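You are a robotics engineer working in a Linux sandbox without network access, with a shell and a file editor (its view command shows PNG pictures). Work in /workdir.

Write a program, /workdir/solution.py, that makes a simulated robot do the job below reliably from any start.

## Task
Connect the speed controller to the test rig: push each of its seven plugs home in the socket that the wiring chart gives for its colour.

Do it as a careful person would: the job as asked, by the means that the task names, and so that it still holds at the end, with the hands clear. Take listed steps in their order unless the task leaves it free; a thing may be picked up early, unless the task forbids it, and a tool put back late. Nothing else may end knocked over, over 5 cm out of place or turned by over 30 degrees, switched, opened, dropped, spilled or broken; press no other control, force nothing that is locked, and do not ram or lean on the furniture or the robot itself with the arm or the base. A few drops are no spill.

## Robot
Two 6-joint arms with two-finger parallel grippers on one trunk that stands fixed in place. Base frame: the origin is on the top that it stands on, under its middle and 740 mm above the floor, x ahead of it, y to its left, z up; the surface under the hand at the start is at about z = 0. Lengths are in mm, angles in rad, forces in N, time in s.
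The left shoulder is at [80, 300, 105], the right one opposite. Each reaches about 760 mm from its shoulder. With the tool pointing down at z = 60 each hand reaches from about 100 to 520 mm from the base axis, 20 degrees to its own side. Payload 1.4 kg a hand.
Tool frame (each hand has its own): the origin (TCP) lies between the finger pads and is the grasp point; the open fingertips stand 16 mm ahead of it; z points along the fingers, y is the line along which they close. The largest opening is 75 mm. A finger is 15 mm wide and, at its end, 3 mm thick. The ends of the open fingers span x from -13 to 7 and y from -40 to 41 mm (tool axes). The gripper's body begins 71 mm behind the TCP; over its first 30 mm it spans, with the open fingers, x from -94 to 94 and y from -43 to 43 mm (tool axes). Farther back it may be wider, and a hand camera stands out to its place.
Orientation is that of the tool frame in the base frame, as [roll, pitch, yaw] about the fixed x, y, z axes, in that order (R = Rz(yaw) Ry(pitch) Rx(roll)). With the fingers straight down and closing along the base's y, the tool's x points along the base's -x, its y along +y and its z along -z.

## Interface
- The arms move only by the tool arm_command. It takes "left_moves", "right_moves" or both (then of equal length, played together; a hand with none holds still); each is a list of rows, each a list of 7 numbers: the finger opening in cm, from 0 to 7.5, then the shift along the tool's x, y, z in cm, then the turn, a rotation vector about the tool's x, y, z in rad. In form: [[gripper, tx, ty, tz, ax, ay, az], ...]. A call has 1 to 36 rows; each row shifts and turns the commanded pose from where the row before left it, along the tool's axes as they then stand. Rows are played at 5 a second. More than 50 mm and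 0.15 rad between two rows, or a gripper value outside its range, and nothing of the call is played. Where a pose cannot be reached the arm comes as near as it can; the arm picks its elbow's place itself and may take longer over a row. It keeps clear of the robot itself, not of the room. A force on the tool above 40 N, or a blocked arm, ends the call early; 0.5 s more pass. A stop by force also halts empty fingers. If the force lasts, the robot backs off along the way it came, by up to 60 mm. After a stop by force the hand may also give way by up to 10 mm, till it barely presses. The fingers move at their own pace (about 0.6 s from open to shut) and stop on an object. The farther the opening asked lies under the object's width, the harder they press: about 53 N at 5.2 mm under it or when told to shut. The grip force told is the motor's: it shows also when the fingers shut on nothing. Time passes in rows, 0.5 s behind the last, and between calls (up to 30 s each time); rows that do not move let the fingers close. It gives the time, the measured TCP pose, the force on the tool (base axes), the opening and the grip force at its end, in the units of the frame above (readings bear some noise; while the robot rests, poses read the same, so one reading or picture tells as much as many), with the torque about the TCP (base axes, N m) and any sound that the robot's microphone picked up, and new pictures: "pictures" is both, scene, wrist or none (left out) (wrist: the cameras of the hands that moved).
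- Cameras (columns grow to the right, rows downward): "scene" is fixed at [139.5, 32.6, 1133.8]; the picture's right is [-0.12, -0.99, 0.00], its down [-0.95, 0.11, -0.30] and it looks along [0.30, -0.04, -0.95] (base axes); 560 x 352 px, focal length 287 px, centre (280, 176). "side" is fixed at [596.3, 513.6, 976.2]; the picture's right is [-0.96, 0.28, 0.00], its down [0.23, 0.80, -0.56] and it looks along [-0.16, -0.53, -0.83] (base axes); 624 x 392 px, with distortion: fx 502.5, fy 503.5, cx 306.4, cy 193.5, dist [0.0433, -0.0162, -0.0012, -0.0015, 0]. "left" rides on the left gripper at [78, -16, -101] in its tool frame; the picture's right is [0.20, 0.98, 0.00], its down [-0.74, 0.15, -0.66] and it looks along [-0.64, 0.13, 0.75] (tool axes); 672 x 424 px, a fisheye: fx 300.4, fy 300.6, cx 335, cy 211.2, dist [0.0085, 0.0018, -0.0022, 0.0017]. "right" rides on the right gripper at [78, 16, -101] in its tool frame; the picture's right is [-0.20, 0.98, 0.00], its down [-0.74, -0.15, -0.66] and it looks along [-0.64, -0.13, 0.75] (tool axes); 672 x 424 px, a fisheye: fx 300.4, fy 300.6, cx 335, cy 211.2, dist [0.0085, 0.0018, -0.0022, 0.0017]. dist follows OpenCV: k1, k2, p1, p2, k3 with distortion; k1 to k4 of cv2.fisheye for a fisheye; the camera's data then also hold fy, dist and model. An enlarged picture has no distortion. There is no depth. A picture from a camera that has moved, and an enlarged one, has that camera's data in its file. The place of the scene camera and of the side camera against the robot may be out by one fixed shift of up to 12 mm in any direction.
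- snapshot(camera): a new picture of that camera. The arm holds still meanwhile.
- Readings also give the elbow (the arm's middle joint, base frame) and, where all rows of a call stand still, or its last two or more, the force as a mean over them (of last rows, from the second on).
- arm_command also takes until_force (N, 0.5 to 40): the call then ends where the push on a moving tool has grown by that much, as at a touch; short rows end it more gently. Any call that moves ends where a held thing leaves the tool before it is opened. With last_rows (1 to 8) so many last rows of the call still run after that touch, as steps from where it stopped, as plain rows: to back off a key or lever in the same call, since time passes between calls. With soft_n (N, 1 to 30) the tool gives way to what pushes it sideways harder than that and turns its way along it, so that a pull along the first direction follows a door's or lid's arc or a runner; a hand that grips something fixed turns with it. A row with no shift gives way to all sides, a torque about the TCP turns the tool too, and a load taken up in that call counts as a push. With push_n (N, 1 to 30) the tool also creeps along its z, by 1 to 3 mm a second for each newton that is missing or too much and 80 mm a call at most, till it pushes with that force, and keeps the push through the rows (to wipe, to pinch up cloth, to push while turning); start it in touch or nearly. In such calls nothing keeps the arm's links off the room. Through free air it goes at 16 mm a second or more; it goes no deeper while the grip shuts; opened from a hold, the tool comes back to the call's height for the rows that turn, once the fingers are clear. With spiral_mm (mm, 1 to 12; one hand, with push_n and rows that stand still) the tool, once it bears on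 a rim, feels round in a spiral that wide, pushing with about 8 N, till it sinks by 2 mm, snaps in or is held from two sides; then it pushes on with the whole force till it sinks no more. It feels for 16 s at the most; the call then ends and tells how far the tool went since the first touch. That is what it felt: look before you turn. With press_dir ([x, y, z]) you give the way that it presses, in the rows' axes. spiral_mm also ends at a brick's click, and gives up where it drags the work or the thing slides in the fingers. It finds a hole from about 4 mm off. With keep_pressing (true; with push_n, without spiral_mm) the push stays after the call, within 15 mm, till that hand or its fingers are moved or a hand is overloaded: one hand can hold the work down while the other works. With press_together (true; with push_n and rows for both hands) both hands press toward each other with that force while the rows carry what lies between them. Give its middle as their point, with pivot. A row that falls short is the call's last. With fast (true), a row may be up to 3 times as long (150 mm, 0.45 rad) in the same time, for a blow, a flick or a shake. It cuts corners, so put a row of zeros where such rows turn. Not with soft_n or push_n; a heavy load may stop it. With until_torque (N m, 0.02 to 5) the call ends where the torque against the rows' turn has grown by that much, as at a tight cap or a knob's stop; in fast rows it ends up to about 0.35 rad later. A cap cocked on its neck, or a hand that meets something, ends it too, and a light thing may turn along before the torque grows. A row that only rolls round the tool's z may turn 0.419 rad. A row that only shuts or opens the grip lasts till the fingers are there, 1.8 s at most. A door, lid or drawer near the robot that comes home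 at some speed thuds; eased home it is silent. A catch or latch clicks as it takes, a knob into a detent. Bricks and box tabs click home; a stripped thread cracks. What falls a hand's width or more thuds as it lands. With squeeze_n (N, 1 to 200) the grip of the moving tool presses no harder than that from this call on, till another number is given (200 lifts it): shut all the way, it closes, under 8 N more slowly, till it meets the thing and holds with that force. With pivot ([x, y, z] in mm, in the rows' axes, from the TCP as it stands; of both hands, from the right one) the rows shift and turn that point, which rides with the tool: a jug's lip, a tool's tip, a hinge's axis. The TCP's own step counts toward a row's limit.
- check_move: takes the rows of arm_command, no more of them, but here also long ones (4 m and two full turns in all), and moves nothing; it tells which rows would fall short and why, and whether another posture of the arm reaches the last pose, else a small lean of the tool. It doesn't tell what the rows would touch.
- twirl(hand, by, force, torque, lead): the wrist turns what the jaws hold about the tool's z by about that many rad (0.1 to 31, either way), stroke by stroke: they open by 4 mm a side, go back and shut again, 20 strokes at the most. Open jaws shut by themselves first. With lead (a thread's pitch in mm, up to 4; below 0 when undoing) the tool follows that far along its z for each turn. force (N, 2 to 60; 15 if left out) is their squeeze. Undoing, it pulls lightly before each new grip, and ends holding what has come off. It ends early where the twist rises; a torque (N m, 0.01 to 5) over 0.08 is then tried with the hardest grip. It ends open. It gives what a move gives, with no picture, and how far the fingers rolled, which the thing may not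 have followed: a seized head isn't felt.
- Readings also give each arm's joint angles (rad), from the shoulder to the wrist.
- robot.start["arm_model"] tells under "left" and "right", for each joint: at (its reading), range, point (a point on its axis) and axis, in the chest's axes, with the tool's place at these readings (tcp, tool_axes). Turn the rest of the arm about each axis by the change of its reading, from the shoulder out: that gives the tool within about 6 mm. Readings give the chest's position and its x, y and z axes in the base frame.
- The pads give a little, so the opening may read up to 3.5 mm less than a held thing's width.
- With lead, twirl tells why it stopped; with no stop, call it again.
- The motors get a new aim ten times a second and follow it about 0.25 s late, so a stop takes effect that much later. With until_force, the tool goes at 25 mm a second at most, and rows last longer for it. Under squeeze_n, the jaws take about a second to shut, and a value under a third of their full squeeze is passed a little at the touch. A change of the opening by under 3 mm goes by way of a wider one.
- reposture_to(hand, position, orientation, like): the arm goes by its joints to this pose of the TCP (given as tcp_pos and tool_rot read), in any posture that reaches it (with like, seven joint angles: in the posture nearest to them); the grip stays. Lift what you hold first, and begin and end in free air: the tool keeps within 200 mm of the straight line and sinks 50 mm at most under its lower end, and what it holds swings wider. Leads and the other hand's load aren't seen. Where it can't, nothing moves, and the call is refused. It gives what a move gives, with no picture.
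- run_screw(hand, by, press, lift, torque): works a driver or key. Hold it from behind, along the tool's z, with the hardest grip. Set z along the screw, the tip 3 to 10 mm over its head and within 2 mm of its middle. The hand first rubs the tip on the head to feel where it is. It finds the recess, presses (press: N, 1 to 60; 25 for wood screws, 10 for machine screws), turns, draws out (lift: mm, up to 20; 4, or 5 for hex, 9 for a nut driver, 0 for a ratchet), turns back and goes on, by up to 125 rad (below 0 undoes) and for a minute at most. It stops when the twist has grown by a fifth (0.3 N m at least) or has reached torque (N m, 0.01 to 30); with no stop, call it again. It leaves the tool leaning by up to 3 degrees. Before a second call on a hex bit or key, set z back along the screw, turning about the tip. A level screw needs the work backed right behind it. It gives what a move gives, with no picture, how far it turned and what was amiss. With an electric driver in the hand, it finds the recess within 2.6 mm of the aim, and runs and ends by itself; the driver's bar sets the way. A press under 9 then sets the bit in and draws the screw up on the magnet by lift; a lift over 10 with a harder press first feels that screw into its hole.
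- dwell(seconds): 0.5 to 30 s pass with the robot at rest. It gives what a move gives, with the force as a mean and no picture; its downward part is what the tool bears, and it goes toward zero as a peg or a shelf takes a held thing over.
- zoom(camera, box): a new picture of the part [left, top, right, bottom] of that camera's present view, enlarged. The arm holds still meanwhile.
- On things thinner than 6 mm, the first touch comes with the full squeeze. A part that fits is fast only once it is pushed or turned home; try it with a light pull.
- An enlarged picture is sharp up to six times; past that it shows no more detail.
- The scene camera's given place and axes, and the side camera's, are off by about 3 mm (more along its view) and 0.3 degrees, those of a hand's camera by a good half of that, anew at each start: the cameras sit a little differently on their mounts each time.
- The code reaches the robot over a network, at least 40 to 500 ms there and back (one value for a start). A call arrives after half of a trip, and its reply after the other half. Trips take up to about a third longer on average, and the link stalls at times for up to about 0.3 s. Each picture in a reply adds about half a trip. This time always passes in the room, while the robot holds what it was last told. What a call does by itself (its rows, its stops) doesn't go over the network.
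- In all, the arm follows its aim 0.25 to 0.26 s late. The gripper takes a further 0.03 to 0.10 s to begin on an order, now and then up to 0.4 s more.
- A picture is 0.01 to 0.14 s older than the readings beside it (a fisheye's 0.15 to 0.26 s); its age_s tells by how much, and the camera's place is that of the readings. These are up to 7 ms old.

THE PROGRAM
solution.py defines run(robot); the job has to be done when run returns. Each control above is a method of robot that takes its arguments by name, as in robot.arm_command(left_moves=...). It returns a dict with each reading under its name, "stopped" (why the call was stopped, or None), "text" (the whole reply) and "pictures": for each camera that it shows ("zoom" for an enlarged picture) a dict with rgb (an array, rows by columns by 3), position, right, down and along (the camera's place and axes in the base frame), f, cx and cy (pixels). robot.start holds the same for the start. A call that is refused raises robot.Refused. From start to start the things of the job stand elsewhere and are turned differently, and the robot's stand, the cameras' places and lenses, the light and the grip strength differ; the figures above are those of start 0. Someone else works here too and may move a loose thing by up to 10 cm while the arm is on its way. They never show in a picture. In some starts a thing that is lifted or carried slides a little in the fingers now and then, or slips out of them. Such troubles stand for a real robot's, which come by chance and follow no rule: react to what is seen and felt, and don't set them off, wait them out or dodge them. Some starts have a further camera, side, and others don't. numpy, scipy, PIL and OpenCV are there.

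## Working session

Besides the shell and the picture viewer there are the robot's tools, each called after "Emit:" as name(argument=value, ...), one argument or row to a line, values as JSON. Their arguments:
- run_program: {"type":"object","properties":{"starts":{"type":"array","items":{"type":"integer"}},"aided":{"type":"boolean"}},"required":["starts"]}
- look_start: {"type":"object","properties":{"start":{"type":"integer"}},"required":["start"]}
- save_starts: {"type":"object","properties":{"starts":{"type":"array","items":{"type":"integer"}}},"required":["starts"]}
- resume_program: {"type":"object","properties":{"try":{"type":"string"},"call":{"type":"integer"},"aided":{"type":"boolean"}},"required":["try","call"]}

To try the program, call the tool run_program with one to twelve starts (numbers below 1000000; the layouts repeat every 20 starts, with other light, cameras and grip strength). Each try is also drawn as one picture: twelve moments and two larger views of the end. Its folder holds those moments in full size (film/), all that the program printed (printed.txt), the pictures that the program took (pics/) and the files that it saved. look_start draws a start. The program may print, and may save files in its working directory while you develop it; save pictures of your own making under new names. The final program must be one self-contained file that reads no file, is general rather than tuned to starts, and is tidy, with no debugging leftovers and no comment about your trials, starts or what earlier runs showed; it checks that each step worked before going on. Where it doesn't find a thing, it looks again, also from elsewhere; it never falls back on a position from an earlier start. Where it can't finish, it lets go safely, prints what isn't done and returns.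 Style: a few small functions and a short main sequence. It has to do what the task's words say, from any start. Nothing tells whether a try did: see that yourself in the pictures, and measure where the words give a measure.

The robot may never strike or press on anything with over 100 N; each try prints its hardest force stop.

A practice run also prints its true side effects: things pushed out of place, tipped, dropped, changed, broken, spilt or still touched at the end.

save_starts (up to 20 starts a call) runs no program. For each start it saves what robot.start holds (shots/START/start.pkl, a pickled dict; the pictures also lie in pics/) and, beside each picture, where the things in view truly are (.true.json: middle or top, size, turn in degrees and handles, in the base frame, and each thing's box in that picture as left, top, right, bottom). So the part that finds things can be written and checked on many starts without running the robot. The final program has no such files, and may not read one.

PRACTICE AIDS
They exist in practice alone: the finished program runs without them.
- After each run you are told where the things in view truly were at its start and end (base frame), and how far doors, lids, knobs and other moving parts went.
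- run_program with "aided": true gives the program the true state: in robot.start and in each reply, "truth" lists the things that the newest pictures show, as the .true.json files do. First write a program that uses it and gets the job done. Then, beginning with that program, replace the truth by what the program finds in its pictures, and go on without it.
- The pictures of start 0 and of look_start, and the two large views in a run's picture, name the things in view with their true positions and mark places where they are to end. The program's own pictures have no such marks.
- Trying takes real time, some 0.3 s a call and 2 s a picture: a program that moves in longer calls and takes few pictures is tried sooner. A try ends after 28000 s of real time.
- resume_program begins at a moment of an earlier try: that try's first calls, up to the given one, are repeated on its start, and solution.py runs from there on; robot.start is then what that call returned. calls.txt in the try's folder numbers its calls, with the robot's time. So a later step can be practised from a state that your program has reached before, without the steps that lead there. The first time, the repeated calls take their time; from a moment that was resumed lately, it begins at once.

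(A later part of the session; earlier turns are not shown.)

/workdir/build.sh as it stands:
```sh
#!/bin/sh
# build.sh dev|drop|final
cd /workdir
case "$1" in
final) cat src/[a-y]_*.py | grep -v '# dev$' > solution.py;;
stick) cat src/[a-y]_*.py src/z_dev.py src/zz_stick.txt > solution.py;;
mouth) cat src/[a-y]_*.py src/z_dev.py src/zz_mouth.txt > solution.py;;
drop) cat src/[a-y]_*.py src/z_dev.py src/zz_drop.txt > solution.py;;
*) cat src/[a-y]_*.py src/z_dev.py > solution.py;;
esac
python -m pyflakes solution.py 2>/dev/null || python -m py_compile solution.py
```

Emit:
run_program(
  starts=[112,113,114,115,116,117,118,119,120,121,122,123],
)

```text
start 112: the program ran to its end; ended at 568 s after 277 calls; force stops 0; side effects: none; picture: runs/028_start112/film.png
truly, at the start (base frame, mm): green loom lead middle [301.0, -110.0, 4.0]; green loom plug middle [335.0, -45.0, 8.0], turned 3.0 degrees; purple loom lead middle [309.0, -143.0, 4.0]; purple loom plug middle [391.0, -97.0, 8.0], turned -1.0 degrees; yellow loom lead middle [296.0, -153.0, 4.0]; yellow loom plug middle [435.0, -202.0, 8.0], turned -91.0 degrees; orange loom lead middle [241.0, -190.0, 4.0]; orange loom plug middle [360.0, -263.0, 8.0], turned -83.0 degrees; blue loom lead middle [306.0, 136.0, 4.0]; blue loom plug middle [327.0, 48.0, 8.0], turned -176.0 degrees; red loom lead middle [297.0, 192.0, 4.0]; red loom plug middle [380.0, 137.0, 8.0], turned -179.0 degrees; white loom lead middle [272.0, 214.0, 4.0]; white loom plug middle [416.0, 254.0, 8.0], turned -88.0 degrees; scrap tray middle [335.0, 480.0, 13.0], turned -93.0 degrees; brass thumb nut middle [285.0, 662.0, 110.0], turned -90.0 degrees
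truly, at the end (base frame, mm): green loom lead middle [360.0, -83.0, 14.0]; green loom plug middle [483.0, -55.0, 38.0], turned -90.0 degrees; purple loom lead middle [329.0, -156.0, 12.0]; purple loom plug middle [483.0, -205.0, 38.0], turned -90.0 degrees; yellow loom lead middle [330.0, -124.0, 15.0]; yellow loom plug middle [483.0, -130.0, 38.0], turned -90.0 degrees; orange loom lead middle [347.0, -15.0, 12.0]; orange loom plug middle [483.0, 95.0, 38.0], turned -89.0 degrees; blue loom lead middle [345.0, 159.0, 15.0]; blue loom plug middle [482.0, 170.0, 38.0], turned -90.0 degrees; red loom lead middle [350.0, 109.0, 10.0]; red loom plug middle [483.0, 20.0, 38.0], turned -89.0 degrees; white loom lead middle [317.0, 206.0, 11.0]; white loom plug middle [483.0, 245.0, 38.0], turned -90.0 degrees; scrap tray middle [335.0, 480.0, 13.0], turned -93.0 degrees; brass thumb nut middle [285.0, 662.0, 110.0], turned -90.0 degrees
All seven plugs are home.
elbow room 98 b(r)bp(y)pgrywoo cpu 56 s, robot 568 s, calls 277, pictures 72

start 113: the program ran to its end; ended at 493 s after 311 calls; force stops 0; side effects: none; picture: runs/028_start113/film.png
truly, at the start (base frame, mm): green loom lead middle [332.0, -89.0, 4.0]; green loom plug middle [385.0, -2.0, 8.0], turned -8.0 degrees; purple loom lead middle [308.0, -146.0, 4.0]; purple loom plug middle [396.0, -105.0, 8.0], turned -6.0 degrees; yellow loom lead middle [291.0, -160.0, 4.0]; yellow loom plug middle [424.0, -223.0, 8.0], turned -85.0 degrees; orange loom lead middle [255.0, -193.0, 4.0]; orange loom plug middle [383.0, -279.0, 8.0], turned -94.0 degrees; blue loom lead middle [326.0, 145.0, 4.0]; blue loom plug middle [388.0, 71.0, 8.0], turned -179.0 degrees; red loom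 lead middle [307.0, 197.0, 4.0]; red loom plug middle [390.0, 152.0, 8.0], turned 176.0 degrees; white loom lead middle [265.0, 220.0, 4.0]; white loom plug middle [405.0, 279.0, 8.0], turned -84.0 degrees; scrap tray middle [335.0, 480.0, 13.0], turned -93.0 degrees; brass thumb nut middle [285.0, 662.0, 110.0], turned -90.0 degrees
truly, at the end (base frame, mm): green loom lead middle [358.0, -82.0, 14.0]; green loom plug middle [483.0, -55.0, 38.0], turned -90.0 degrees; purple loom lead middle [330.0, -157.0, 12.0]; purple loom plug middle [483.0, -205.0, 38.0], turned -89.0 degrees; yellow loom lead middle [330.0, -123.0, 15.0]; yellow loom plug middle [483.0, -130.0, 38.0], turned -90.0 degrees; orange loom lead middle [349.0, -16.0, 12.0]; orange loom plug middle [483.0, 95.0, 38.0], turned -89.0 degrees; blue loom lead middle [346.0, 157.0, 15.0]; blue loom plug middle [483.0, 170.0, 38.0], turned -91.0 degrees; red loom lead middle [351.0, 109.0, 10.0]; red loom plug middle [483.0, 20.0, 38.0], turned -91.0 degrees; white loom lead middle [317.0, 206.0, 11.0]; white loom plug middle [483.0, 245.0, 38.0], turned -91.0 degrees; scrap tray middle [335.0, 480.0, 13.0], turned -93.0 degrees; brass thumb nut middle [285.0, 662.0, 110.0], turned -90.0 degrees
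All seven plugs are home.
elbow room 76 b(r)bp(y)pgrywoo cpu 54 s, robot 493 s, calls 311, pictures 76

start 114: the program ran to its end; ended at 583 s after 327 calls; force stops 0; side effects: none; picture: runs/028_start114/film.png
truly, at the start (base frame, mm): green loom lead middle [319.0, -107.0, 4.0]; green loom plug middle [376.0, -40.0, 8.0], turned -6.0 degrees; purple loom lead middle [324.0, -140.0, 4.0]; purple loom plug middle [420.0, -97.0, 8.0], turned -2.0 degrees; yellow loom lead middle [264.0, -164.0, 4.0]; yellow loom plug middle [375.0, -228.0, 8.0], turned -89.0 degrees; orange loom lead middle [271.0, -188.0, 4.0]; orange loom plug middle [419.0, -274.0, 8.0], turned -94.0 degrees; blue loom lead middle [326.0, 137.0, 4.0]; blue loom plug middle [377.0, 52.0, 8.0], turned -174.0 degrees; red loom lead middle [317.0, 194.0, 4.0]; red loom plug middle [411.0, 146.0, 8.0], turned 178.0 degrees; white loom lead middle [262.0, 234.0, 4.0]; white loom plug middle [393.0, 324.0, 8.0], turned -97.0 degrees; scrap tray middle [335.0, 480.0, 13.0], turned -93.0 degrees; brass thumb nut middle [285.0, 662.0, 110.0], turned -90.0 degrees
truly, at the end (base frame, mm): green loom lead middle [360.0, -83.0, 14.0]; green loom plug middle [483.0, -55.0, 38.0], turned -89.0 degrees; purple loom lead middle [329.0, -155.0, 11.0]; purple loom plug middle [483.0, -205.0, 38.0], turned -89.0 degrees; yellow loom lead middle [334.0, -125.0, 15.0]; yellow loom plug middle [483.0, -130.0, 38.0], turned -90.0 degrees; orange loom lead middle [347.0, -14.0, 12.0]; orange loom plug middle [483.0, 95.0, 38.0], turned -90.0 degrees; blue loom lead middle [346.0, 158.0, 15.0]; blue loom plug middle [483.0, 170.0, 38.0], turned -90.0 degrees; red loom lead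 middle [351.0, 109.0, 11.0]; red loom plug middle [483.0, 20.0, 38.0], turned -90.0 degrees; white loom lead middle [314.0, 205.0, 10.0]; white loom plug middle [483.0, 245.0, 38.0], turned -90.0 degrees; scrap tray middle [335.0, 480.0, 13.0], turned -93.0 degrees; brass thumb nut middle [285.0, 662.0, 110.0], turned -90.0 degrees
All seven plugs are home.
elbow room 57 b(r)bpgryoow cpu 100 s, robot 583 s, calls 327, pictures 87

start 115: the program ran to its end; ended at 489 s after 292 calls; force stops 0; side effects: none; picture: runs/028_start115/film.png
truly, at the start (base frame, mm): green loom lead middle [314.0, -97.0, 4.0]; green loom plug middle [339.0, -15.0, 8.0], turned 3.0 degrees; purple loom lead middle [338.0, -137.0, 4.0]; purple loom plug middle [440.0, -92.0, 8.0], turned 0.0 degrees; yellow loom lead middle [287.0, -162.0, 4.0]; yellow loom plug middle [416.0, -226.0, 8.0], turned -89.0 degrees; orange loom lead middle [258.0, -191.0, 4.0]; orange loom plug middle [389.0, -265.0, 8.0], turned -84.0 degrees; blue loom lead middle [322.0, 148.0, 4.0]; blue loom plug middle [374.0, 75.0, 8.0], turned -179.0 degrees; red loom lead middle [293.0, 201.0, 4.0]; red loom plug middle [382.0, 163.0, 8.0], turned -174.0 degrees; white loom lead middle [273.0, 219.0, 4.0]; white loom plug middle [419.0, 273.0, 8.0], turned -89.0 degrees; scrap tray middle [335.0, 480.0, 13.0], turned -93.0 degrees; brass thumb nut middle [285.0, 662.0, 110.0], turned -90.0 degrees
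truly, at the end (base frame, mm): green loom lead middle [359.0, -83.0, 14.0]; green loom plug middle [483.0, -55.0, 38.0], turned -90.0 degrees; purple loom lead middle [329.0, -155.0, 11.0]; purple loom plug middle [483.0, -205.0, 38.0], turned -90.0 degrees; yellow loom lead middle [332.0, -124.0, 15.0]; yellow loom plug middle [483.0, -130.0, 38.0], turned -90.0 degrees; orange loom lead middle [348.0, -15.0, 12.0]; orange loom plug middle [483.0, 95.0, 38.0], turned -89.0 degrees; blue loom lead middle [347.0, 158.0, 15.0]; blue loom plug middle [483.0, 170.0, 38.0], turned -90.0 degrees; red loom lead middle [351.0, 110.0, 11.0]; red loom plug middle [483.0, 20.0, 38.0], turned -90.0 degrees; white loom lead middle [316.0, 206.0, 11.0]; white loom plug middle [483.0, 245.0, 38.0], turned -90.0 degrees; scrap tray middle [335.0, 480.0, 13.0], turned -93.0 degrees; brass thumb nut middle [285.0, 662.0, 110.0], turned -90.0 degrees
All seven plugs are home.
elbow room 101 b(r)bp(y)pgrywoo cpu 57 s, robot 489 s, calls 292, pictures 72

start 116: the program ran to its end; ended at 649 s after 300 calls; force stops 0; side effects: none; picture: runs/028_start116/film.png
truly, at the start (base frame, mm): green loom lead middle [312.0, -103.0, 4.0]; green loom plug middle [353.0, -27.0, 8.0], turned -4.0 degrees; purple loom lead middle [328.0, -149.0, 4.0]; purple loom plug middle [430.0, -123.0, 8.0], turned -2.0 degrees; yellow loom lead middle [267.0, -159.0, 4.0]; yellow loom plug middle [385.0, -218.0, 8.0], turned -94.0 degrees; orange loom lead middle [252.0, -191.0, 4.0]; orange loom plug middle [379.0, -271.0, 8.0], turned -91.0 degrees; blue loom lead middle [319.0, 138.0, 4.0]; blue loom plug middle [356.0, 51.0, 8.0], turned 180.0 degrees; red loom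 lead middle [303.0, 196.0, 4.0]; red loom plug middle [399.0, 149.0, 8.0], turned -173.0 degrees; white loom lead middle [267.0, 232.0, 4.0]; white loom plug middle [402.0, 319.0, 8.0], turned -98.0 degrees; scrap tray middle [335.0, 480.0, 13.0], turned -93.0 degrees; brass thumb nut middle [285.0, 662.0, 110.0], turned -90.0 degrees
truly, at the end (base frame, mm): green loom lead middle [360.0, -83.0, 13.0]; green loom plug middle [483.0, -55.0, 38.0], turned -90.0 degrees; purple loom lead middle [331.0, -156.0, 11.0]; purple loom plug middle [483.0, -205.0, 38.0], turned -90.0 degrees; yellow loom lead middle [333.0, -125.0, 15.0]; yellow loom plug middle [483.0, -130.0, 38.0], turned -90.0 degrees; orange loom lead middle [349.0, -15.0, 12.0]; orange loom plug middle [483.0, 95.0, 38.0], turned -90.0 degrees; blue loom lead middle [346.0, 158.0, 15.0]; blue loom plug middle [483.0, 170.0, 38.0], turned -90.0 degrees; red loom lead middle [352.0, 109.0, 11.0]; red loom plug middle [483.0, 20.0, 38.0], turned -90.0 degrees; white loom lead middle [314.0, 205.0, 11.0]; white loom plug middle [483.0, 245.0, 38.0], turned -90.0 degrees; scrap tray middle [335.0, 480.0, 13.0], turned -93.0 degrees; brass thumb nut middle [285.0, 662.0, 110.0], turned -90.0 degrees
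All seven plugs are home.
elbow room 83 b(r)bgrp(y)pyoow cpu 55 s, robot 648 s, calls 300, pictures 76

start 117: the program ran to its end; ended at 548 s after 317 calls; force stops 0; side effects: none; picture: runs/028_start117/film.png
truly, at the start (base frame, mm): green loom lead middle [304.0, -99.0, 4.0]; green loom plug middle [332.0, -19.0, 8.0], turned -7.0 degrees; purple loom lead middle [341.0, -129.0, 4.0]; purple loom plug middle [444.0, -77.0, 8.0], turned 4.0 degrees; yellow loom lead middle [290.0, -155.0, 4.0]; yellow loom plug middle [423.0, -199.0, 8.0], turned -85.0 degrees; orange loom lead middle [257.0, -193.0, 4.0]; orange loom plug middle [387.0, -284.0, 8.0], turned -96.0 degrees; blue loom lead middle [329.0, 149.0, 4.0]; blue loom plug middle [384.0, 79.0, 8.0], turned 177.0 degrees; red loom lead middle [345.0, 189.0, 4.0]; red loom plug middle [454.0, 148.0, 8.0], turned 174.0 degrees; white loom lead middle [295.0, 226.0, 4.0]; white loom plug middle [447.0, 305.0, 8.0], turned -95.0 degrees; scrap tray middle [335.0, 480.0, 13.0], turned -93.0 degrees; brass thumb nut middle [285.0, 662.0, 110.0], turned -90.0 degrees
truly, at the end (base frame, mm): green loom lead middle [359.0, -83.0, 14.0]; green loom plug middle [483.0, -55.0, 38.0], turned -90.0 degrees; purple loom lead middle [329.0, -153.0, 11.0]; purple loom plug middle [483.0, -205.0, 38.0], turned -89.0 degrees; yellow loom lead middle [331.0, -124.0, 15.0]; yellow loom plug middle [483.0, -130.0, 38.0], turned -91.0 degrees; orange loom lead middle [348.0, -14.0, 12.0]; orange loom plug middle [483.0, 95.0, 38.0], turned -90.0 degrees; blue loom lead middle [347.0, 159.0, 15.0]; blue loom plug middle [483.0, 170.0, 38.0], turned -90.0 degrees; red loom lead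 middle [353.0, 109.0, 11.0]; red loom plug middle [483.0, 20.0, 38.0], turned -90.0 degrees; white loom lead middle [314.0, 205.0, 11.0]; white loom plug middle [483.0, 245.0, 38.0], turned -90.0 degrees; scrap tray middle [335.0, 480.0, 13.0], turned -93.0 degrees; brass thumb nut middle [285.0, 662.0, 110.0], turned -90.0 degrees
All seven plugs are home.
elbow room 92 b(r)bp(y)pgrywoo cpu 54 s, robot 548 s, calls 317, pictures 80

start 118: the program ran to its end; ended at 513 s after 306 calls; force stops 0; side effects: none; picture: runs/028_start118/film.png
truly, at the start (base frame, mm): green loom lead middle [327.0, -101.0, 4.0]; green loom plug middle [374.0, -26.0, 8.0], turned 5.0 degrees; purple loom lead middle [332.0, -138.0, 4.0]; purple loom plug middle [433.0, -94.0, 8.0], turned -2.0 degrees; yellow loom lead middle [306.0, -149.0, 4.0]; yellow loom plug middle [447.0, -192.0, 8.0], turned -94.0 degrees; orange loom lead middle [256.0, -192.0, 4.0]; orange loom plug middle [385.0, -274.0, 8.0], turned -91.0 degrees; blue loom lead middle [330.0, 135.0, 4.0]; blue loom plug middle [383.0, 48.0, 8.0], turned -174.0 degrees; red loom lead middle [341.0, 185.0, 4.0]; red loom plug middle [455.0, 134.0, 8.0], turned -179.0 degrees; white loom lead middle [266.0, 233.0, 4.0]; white loom plug middle [400.0, 329.0, 8.0], turned -91.0 degrees; scrap tray middle [335.0, 480.0, 13.0], turned -93.0 degrees; brass thumb nut middle [285.0, 662.0, 110.0], turned -90.0 degrees
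truly, at the end (base frame, mm): green loom lead middle [359.0, -83.0, 14.0]; green loom plug middle [483.0, -55.0, 38.0], turned -90.0 degrees; purple loom lead middle [330.0, -156.0, 11.0]; purple loom plug middle [483.0, -205.0, 38.0], turned -89.0 degrees; yellow loom lead middle [332.0, -124.0, 16.0]; yellow loom plug middle [483.0, -130.0, 38.0], turned -90.0 degrees; orange loom lead middle [350.0, -15.0, 12.0]; orange loom plug middle [483.0, 95.0, 38.0], turned -90.0 degrees; blue loom lead middle [346.0, 158.0, 15.0]; blue loom plug middle [483.0, 170.0, 38.0], turned -90.0 degrees; red loom lead middle [351.0, 109.0, 10.0]; red loom plug middle [483.0, 20.0, 38.0], turned -90.0 degrees; white loom lead middle [314.0, 205.0, 11.0]; white loom plug middle [483.0, 245.0, 38.0], turned -90.0 degrees; scrap tray middle [335.0, 480.0, 13.0], turned -93.0 degrees; brass thumb nut middle [285.0, 662.0, 110.0], turned -90.0 degrees
All seven plugs are home.
elbow room 93 b(r)bp(y)pgryoow cpu 58 s, robot 513 s, calls 306, pictures 76

start 119: the program ran to its end; ended at 491 s after 312 calls; force stops 0; side effects: none; picture: runs/028_start119/film.png
truly, at the start (base frame, mm): green loom lead middle [319.0, -143.0, 4.0]; green loom plug middle [360.0, -58.0, 8.0], turned -7.0 degrees; purple loom lead middle [345.0, -170.0, 4.0]; purple loom plug middle [453.0, -104.0, 8.0], turned -7.0 degrees; yellow loom lead middle [299.0, -211.0, 4.0]; yellow loom plug middle [434.0, -282.0, 8.0], turned -94.0 degrees; orange loom lead middle [261.0, -249.0, 4.0]; orange loom plug middle [386.0, -356.0, 8.0], turned -87.0 degrees; blue loom lead middle [314.0, 110.0, 4.0]; blue loom plug middle [373.0, 53.0, 8.0], turned -177.0 degrees; red loom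 lead middle [318.0, 145.0, 4.0]; red loom plug middle [413.0, 102.0, 8.0], turned 175.0 degrees; white loom lead middle [253.0, 178.0, 4.0]; white loom plug middle [384.0, 256.0, 8.0], turned -91.0 degrees; scrap tray middle [335.0, 430.0, 13.0], turned -93.0 degrees; brass thumb nut middle [285.0, 612.0, 110.0], turned -90.0 degrees
truly, at the end (base frame, mm): green loom lead middle [358.0, -133.0, 14.0]; green loom plug middle [483.0, -105.0, 38.0], turned -90.0 degrees; purple loom lead middle [330.0, -205.0, 11.0]; purple loom plug middle [483.0, -255.0, 38.0], turned -90.0 degrees; yellow loom lead middle [332.0, -174.0, 15.0]; yellow loom plug middle [483.0, -180.0, 38.0], turned -90.0 degrees; orange loom lead middle [347.0, -63.0, 12.0]; orange loom plug middle [483.0, 45.0, 38.0], turned -90.0 degrees; blue loom lead middle [348.0, 109.0, 15.0]; blue loom plug middle [483.0, 120.0, 38.0], turned -90.0 degrees; red loom lead middle [352.0, 59.0, 10.0]; red loom plug middle [483.0, -30.0, 38.0], turned -90.0 degrees; white loom lead middle [316.0, 155.0, 11.0]; white loom plug middle [483.0, 195.0, 38.0], turned -90.0 degrees; scrap tray middle [335.0, 430.0, 13.0], turned -93.0 degrees; brass thumb nut middle [285.0, 612.0, 110.0], turned -90.0 degrees
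All seven plugs are home.
elbow room 116 p(y)pgb(r)brywo cpu 51 s, robot 491 s, calls 312, pictures 81

start 120: the program ran to its end; ended at 492 s after 275 calls; force stops 0; side effects: none; picture: runs/028_start120/film.png
truly, at the start (base frame, mm): green loom lead middle [304.0, -110.0, 4.0]; green loom plug middle [338.0, -46.0, 8.0], turned 3.0 degrees; purple loom lead middle [333.0, -127.0, 4.0]; purple loom plug middle [435.0, -69.0, 8.0], turned 1.0 degrees; yellow loom lead middle [260.0, -160.0, 4.0]; yellow loom plug middle [373.0, -212.0, 8.0], turned -86.0 degrees; orange loom lead middle [255.0, -187.0, 4.0]; orange loom plug middle [388.0, -254.0, 8.0], turned -92.0 degrees; blue loom lead middle [311.0, 144.0, 4.0]; blue loom plug middle [342.0, 63.0, 8.0], turned 180.0 degrees; red loom lead middle [298.0, 185.0, 4.0]; red loom plug middle [378.0, 117.0, 8.0], turned -178.0 degrees; white loom lead middle [272.0, 217.0, 4.0]; white loom plug middle [417.0, 267.0, 8.0], turned -87.0 degrees; scrap tray middle [335.0, 480.0, 13.0], turned -93.0 degrees; brass thumb nut middle [285.0, 662.0, 110.0], turned -90.0 degrees
truly, at the end (base frame, mm): green loom lead middle [360.0, -83.0, 14.0]; green loom plug middle [483.0, -55.0, 38.0], turned -90.0 degrees; purple loom lead middle [328.0, -152.0, 11.0]; purple loom plug middle [483.0, -205.0, 38.0], turned -90.0 degrees; yellow loom lead middle [334.0, -125.0, 14.0]; yellow loom plug middle [483.0, -130.0, 38.0], turned -91.0 degrees; orange loom lead middle [348.0, -15.0, 13.0]; orange loom plug middle [483.0, 95.0, 38.0], turned -90.0 degrees; blue loom lead middle [346.0, 159.0, 15.0]; blue loom plug middle [483.0, 170.0, 38.0], turned -90.0 degrees; red loom lead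 middle [351.0, 110.0, 11.0]; red loom plug middle [483.0, 20.0, 38.0], turned -90.0 degrees; white loom lead middle [317.0, 206.0, 11.0]; white loom plug middle [483.0, 245.0, 38.0], turned -90.0 degrees; scrap tray middle [335.0, 480.0, 13.0], turned -93.0 degrees; brass thumb nut middle [285.0, 662.0, 110.0], turned -90.0 degrees
All seven plugs are home.
elbow room 72 b(r)bp(y)pgrywoo cpu 55 s, robot 492 s, calls 275, pictures 72

start 121: the program ran to its end; ended at 539 s after 287 calls; force stops 0; side effects: none; picture: runs/028_start121/film.png
truly, at the start (base frame, mm): green loom lead middle [314.0, -101.0, 4.0]; green loom plug middle [355.0, -23.0, 8.0], turned -6.0 degrees; purple loom lead middle [340.0, -139.0, 4.0]; purple loom plug middle [448.0, -102.0, 8.0], turned -3.0 degrees; yellow loom lead middle [263.0, -156.0, 4.0]; yellow loom plug middle [379.0, -203.0, 8.0], turned -89.0 degrees; orange loom lead middle [244.0, -191.0, 4.0]; orange loom plug middle [365.0, -272.0, 8.0], turned -92.0 degrees; blue loom lead middle [309.0, 155.0, 4.0]; blue loom plug middle [357.0, 89.0, 8.0], turned -178.0 degrees; red loom lead middle [322.0, 177.0, 4.0]; red loom plug middle [412.0, 103.0, 8.0], turned 177.0 degrees; white loom lead middle [276.0, 232.0, 4.0]; white loom plug middle [415.0, 321.0, 8.0], turned -97.0 degrees; scrap tray middle [335.0, 480.0, 13.0], turned -93.0 degrees; motor end cover middle [285.0, 700.0, 92.0], turned -90.0 degrees
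truly, at the end (base frame, mm): green loom lead middle [359.0, -83.0, 13.0]; green loom plug middle [483.0, -55.0, 38.0], turned -90.0 degrees; purple loom lead middle [331.0, -156.0, 11.0]; purple loom plug middle [483.0, -205.0, 38.0], turned -89.0 degrees; yellow loom lead middle [333.0, -125.0, 15.0]; yellow loom plug middle [483.0, -130.0, 38.0], turned -89.0 degrees; orange loom lead middle [349.0, -16.0, 13.0]; orange loom plug middle [483.0, 95.0, 38.0], turned -89.0 degrees; blue loom lead middle [347.0, 159.0, 15.0]; blue loom plug middle [483.0, 170.0, 38.0], turned -90.0 degrees; red loom lead middle [350.0, 109.0, 10.0]; red loom plug middle [483.0, 20.0, 38.0], turned -90.0 degrees; white loom lead middle [314.0, 205.0, 11.0]; white loom plug middle [483.0, 245.0, 38.0], turned -90.0 degrees; scrap tray middle [335.0, 480.0, 13.0], turned -93.0 degrees
All seven plugs are home.
elbow room 77 brp(y)pgyoow cpu 55 s, robot 539 s, calls 287, pictures 73

start 122: the program ran to its end; ended at 453 s after 268 calls; force stops 0; side effects: none; picture: runs/028_start122/film.png
truly, at the start (base frame, mm): green loom lead middle [326.0, -43.0, 4.0]; green loom plug middle [371.0, 41.0, 8.0], turned -3.0 degrees; purple loom lead middle [337.0, -98.0, 4.0]; purple loom plug middle [441.0, -76.0, 8.0], turned 0.0 degrees; yellow loom lead middle [297.0, -112.0, 4.0]; yellow loom plug middle [429.0, -180.0, 8.0], turned -85.0 degrees; orange loom lead middle [281.0, -142.0, 4.0]; orange loom plug middle [426.0, -225.0, 8.0], turned -85.0 degrees; blue loom lead middle [308.0, 205.0, 4.0]; blue loom plug middle [355.0, 140.0, 8.0], turned -179.0 degrees; red loom lead middle [317.0, 240.0, 4.0]; red loom plug middle [409.0, 184.0, 8.0],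 turned -180.0 degrees; white loom lead middle [276.0, 268.0, 4.0]; white loom plug middle [423.0, 311.0, 8.0], turned -98.0 degrees; scrap tray middle [335.0, 530.0, 13.0], turned -93.0 degrees; brass thumb nut middle [285.0, 712.0, 110.0], turned -90.0 degrees
truly, at the end (base frame, mm): green loom lead middle [358.0, -33.0, 14.0]; green loom plug middle [483.0, -5.0, 38.0], turned -90.0 degrees; purple loom lead middle [331.0, -106.0, 11.0]; purple loom plug middle [483.0, -155.0, 38.0], turned -90.0 degrees; yellow loom lead middle [332.0, -74.0, 14.0]; yellow loom plug middle [483.0, -80.0, 38.0], turned -90.0 degrees; orange loom lead middle [348.0, 36.0, 12.0]; orange loom plug middle [483.0, 145.0, 38.0], turned -90.0 degrees; blue loom lead middle [347.0, 209.0, 15.0]; blue loom plug middle [483.0, 220.0, 38.0], turned -90.0 degrees; red loom lead middle [351.0, 159.0, 10.0]; red loom plug middle [483.0, 70.0, 38.0], turned -90.0 degrees; white loom lead middle [316.0, 255.0, 11.0]; white loom plug middle [483.0, 295.0, 38.0], turned -90.0 degrees; scrap tray middle [335.0, 530.0, 13.0], turned -93.0 degrees; brass thumb nut middle [285.0, 712.0, 110.0], turned -90.0 degrees
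All seven plugs are home.
elbow room 19 gb(r)brp(y)pwyoo cpu 52 s, robot 453 s, calls 268, pictures 72

start 123: the program ran to its end; ended at 506 s after 292 calls; force stops 0; side effects: none; picture: runs/028_start123/film.png
truly, at the start (base frame, mm): green loom lead middle [327.0, -95.0, 4.0]; green loom plug middle [369.0, -14.0, 8.0], turned 3.0 degrees; purple loom lead middle [317.0, -140.0, 4.0]; purple loom plug middle [402.0, -91.0, 8.0], turned 1.0 degrees; yellow loom lead middle [281.0, -161.0, 4.0]; yellow loom plug middle [407.0, -218.0, 8.0], turned -84.0 degrees; orange loom lead middle [269.0, -196.0, 4.0]; orange loom plug middle [404.0, -299.0, 8.0], turned -93.0 degrees; blue loom lead middle [313.0, 136.0, 4.0]; blue loom plug middle [346.0, 48.0, 8.0], turned -172.0 degrees; red loom lead middle [313.0, 183.0, 4.0]; red loom plug middle [405.0, 115.0, 8.0], turned -174.0 degrees; white loom lead middle [278.0, 231.0, 4.0]; white loom plug middle [421.0, 322.0, 8.0], turned -88.0 degrees; scrap tray middle [335.0, 480.0, 13.0], turned -93.0 degrees; brass thumb nut middle [285.0, 662.0, 110.0], turned -90.0 degrees
truly, at the end (base frame, mm): green loom lead middle [359.0, -83.0, 14.0]; green loom plug middle [483.0, -55.0, 38.0], turned -90.0 degrees; purple loom lead middle [329.0, -156.0, 11.0]; purple loom plug middle [483.0, -205.0, 38.0], turned -89.0 degrees; yellow loom lead middle [332.0, -124.0, 15.0]; yellow loom plug middle [483.0, -130.0, 38.0], turned -90.0 degrees; orange loom lead middle [347.0, -14.0, 12.0]; orange loom plug middle [483.0, 95.0, 38.0], turned -89.0 degrees; blue loom lead middle [346.0, 158.0, 15.0]; blue loom plug middle [483.0, 170.0, 38.0], turned -90.0 degrees; red loom lead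 middle [352.0, 110.0, 11.0]; red loom plug middle [483.0, 20.0, 38.0], turned -90.0 degrees; white loom lead middle [314.0, 205.0, 11.0]; white loom plug middle [483.0, 245.0, 38.0], turned -90.0 degrees; scrap tray middle [335.0, 480.0, 13.0], turned -93.0 degrees; brass thumb nut middle [285.0, 662.0, 110.0], turned -90.0 degrees
All seven plugs are home.
elbow room 106 b(r)brp(y)pgywoo cpu 56 s, robot 506 s, calls 292, pictures 72
```

```bash
cd /workdir && ls runs | tail -3 && diff -r src src_027 && md5sum solution.py && python3 t_stats.py 028 2>&1 | tail -30 | cut -c1-200; grep -h -E '^!!|unlatched|stopped|blocked|pop' runs/028*/notes.txt | cut -c1-160 | head -20
```

```text
028_start121
028_start122
028_start123
5c292357364e5d42e619cab0c8a1dcf2  solution.py
028_start115 rig [236] 0.00 [ 0. -0. -0.  0. -0. -0.]
028_start116 rig [195] 0.00 [-13.4 -16.5  -1.1   2.6   0.5  -3. ]
028_start116 rig [195] 0.00 [-0.  0.  0. -0.  0.  0.]
028_start116 rig [223] 0.00 [-11.8 -14.8   0.6   2.6   0.5  -3. ]
028_start116 rig [223] 0.00 [ 0.  0.  0. -0.  0.  0.]
028_start116 rig [266] 0.56 [ 3.1  0.6 -9.  -1.8  0.5  2.2]
028_start117 purple in hand [93] 0.72/0.57 [-0.3  0.1 -2.1  1. ] gap 20.2
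028_start117 purple in hand [97] 0.72/0.59 [-0.   0.1 -2.2  1.1] gap 20.3
028_start117 red in hand [170] 1.02/0.56 [-1.2 -0.2 -3.9  1.2] gap 20.5
028_start117 red in hand [174] 1.05/0.58 [-0.7 -0.2 -4.1  1.2] gap 20.4
028_start117 red in hand [190] 1.08/0.87 [ 0.3 -0.  -4.7  1.3] gap 20.2
028_start117 rig [264] 0.00 [ -1.9 -12.4   9.5  -2.6  -0.5   3. ]
028_start117 rig [264] 0.00 [-0. -0.  0.  0. -0.  0.]
028_start118 rig [208] 0.00 [ -0.3 -12.8 -15.8  -0.    0.    0. ]
028_start118 rig [208] 0.00 [ 0. -0. -0. -0.  0.  0.]
028_start118 rig [250] 0.54 [-0.5  1.1 -8.  -1.9  0.8  2.5]
028_start119 rig [244] 0.12 [  9.6 -16.4  -2.6   2.3  -0.6  -2.5]
028_start119 rig [270] 0.69 [ -3.7 -30.8   1.   -0.4   0.3  -0.4]
028_start119 rig [272] 0.00 [ -3.  -11.1  -4.5  -1.3  -0.3   1.5]
028_start119 rig [272] 0.00 [ 0.  0. -0. -0.  0. -0.]
028_start120 rig [221] 0.00 [ -1.7 -13.    9.5  -2.6  -0.5   3. ]
028_start120 rig [221] 0.00 [-0.  0. -0. -0. -0. -0.]
028_start121 rig [209] 0.00 [-10.4 -15.1   1.7  -1.3  -0.3   1.5]
028_start121 rig [209] 0.00 [ 0.  0.  0.  0. -0. -0.]
028_start121 rig [250] 0.00 [  9.8 -14.6  -2.3  -2.6   0.5   3. ]
028_start122 rig [189] 0.35 [-4.4  5.1  6.1 -2.8 -0.7  3.3]
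028_start122 rig [217] 0.14 [  2.3 -13.1 -13.9  -1.3  -0.5   1.5]
028_start122 rig [217] 0.00 [ 0. -0.  0. -0.  0.  0.]
028_start123 rig [236] 0.00 [-1.1 -9.9 10.6 -2.6 -0.5  3. ]
028_start123 rig [236] 0.00 [ 0.  0. -0. -0. -0.  0.]
```

```bash
cd /workdir && ./build.sh final && md5sum solution.py && wc -l solution.py && grep -n -i -E 'note\(|# dev|pickle|open\(|truth|tw\(|start [0-9]|trial' solution.py; awk 'length>120' solution.py | wc -l; diff solution.py solution_final_023.py; grep -n 'print(' solution.py
```

```text
d3d6f9e571ff90c1b5d42be599db6ecb  solution.py
1313 solution.py
0
57c57
< HOME_GAP, ENTERED_GAP = 1.6, 6.5  # a plug that stands out farther is not home, or not safely in its socket
---
> HOME_GAP = 1.6  # a plug that stands out farther is not home
116d115
< FLAT_GRIP = hand_pose((-12.8, 0, 10.9), 0, 38)  # for a plug at the rig's foot: it keeps the hand off the rig
844c843
<     upright, grip = level(plug[:3, 3], heading(plug)), FLAT_GRIP if plug[0, 3] > -NOSE_TIP - 8 else GRIP
---
>     upright = level(plug[:3, 3], heading(plug))
847c846
<         tool = upright @ pose((0, 0, opening / 2 * np.sin(abs(lean))), (lean, -0.6 * plug[2, 0], 0)) @ grip
---
>         tool = upright @ pose((0, 0, opening / 2 * np.sin(abs(lean))), (lean, -0.6 * plug[2, 0], 0)) @ GRIP
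1104c1103
<     arm.go(*(at @ GRIP for at in (clear, raised(goal, CARRY_Z), goal)), speed=12, until_force=SNAG_FORCE)
---
>     arm.go(*(at @ GRIP for at in (start, clear, raised(goal, CARRY_Z), goal)), speed=12, until_force=SNAG_FORCE)
1158c1157
<         if offset[0] > -ENTERED_GAP:
---
>         if offset[0] > -6.5:
1185,1188c1184
<                 return let_go(arm)
<             grip = measure_grip(arm, grip)
<             if nose_offset(job, arm, colour, grip)[0] > -ENTERED_GAP:
<                 return let_go(arm)
---
>             return let_go(arm)
1223:        print(f"{colour} plug: {trouble}")
1309:        print(f"Giving up: {trouble}")
1313:    print("Not connected: " + ", ".join(undone) if undone else "All seven plugs are home.")
```

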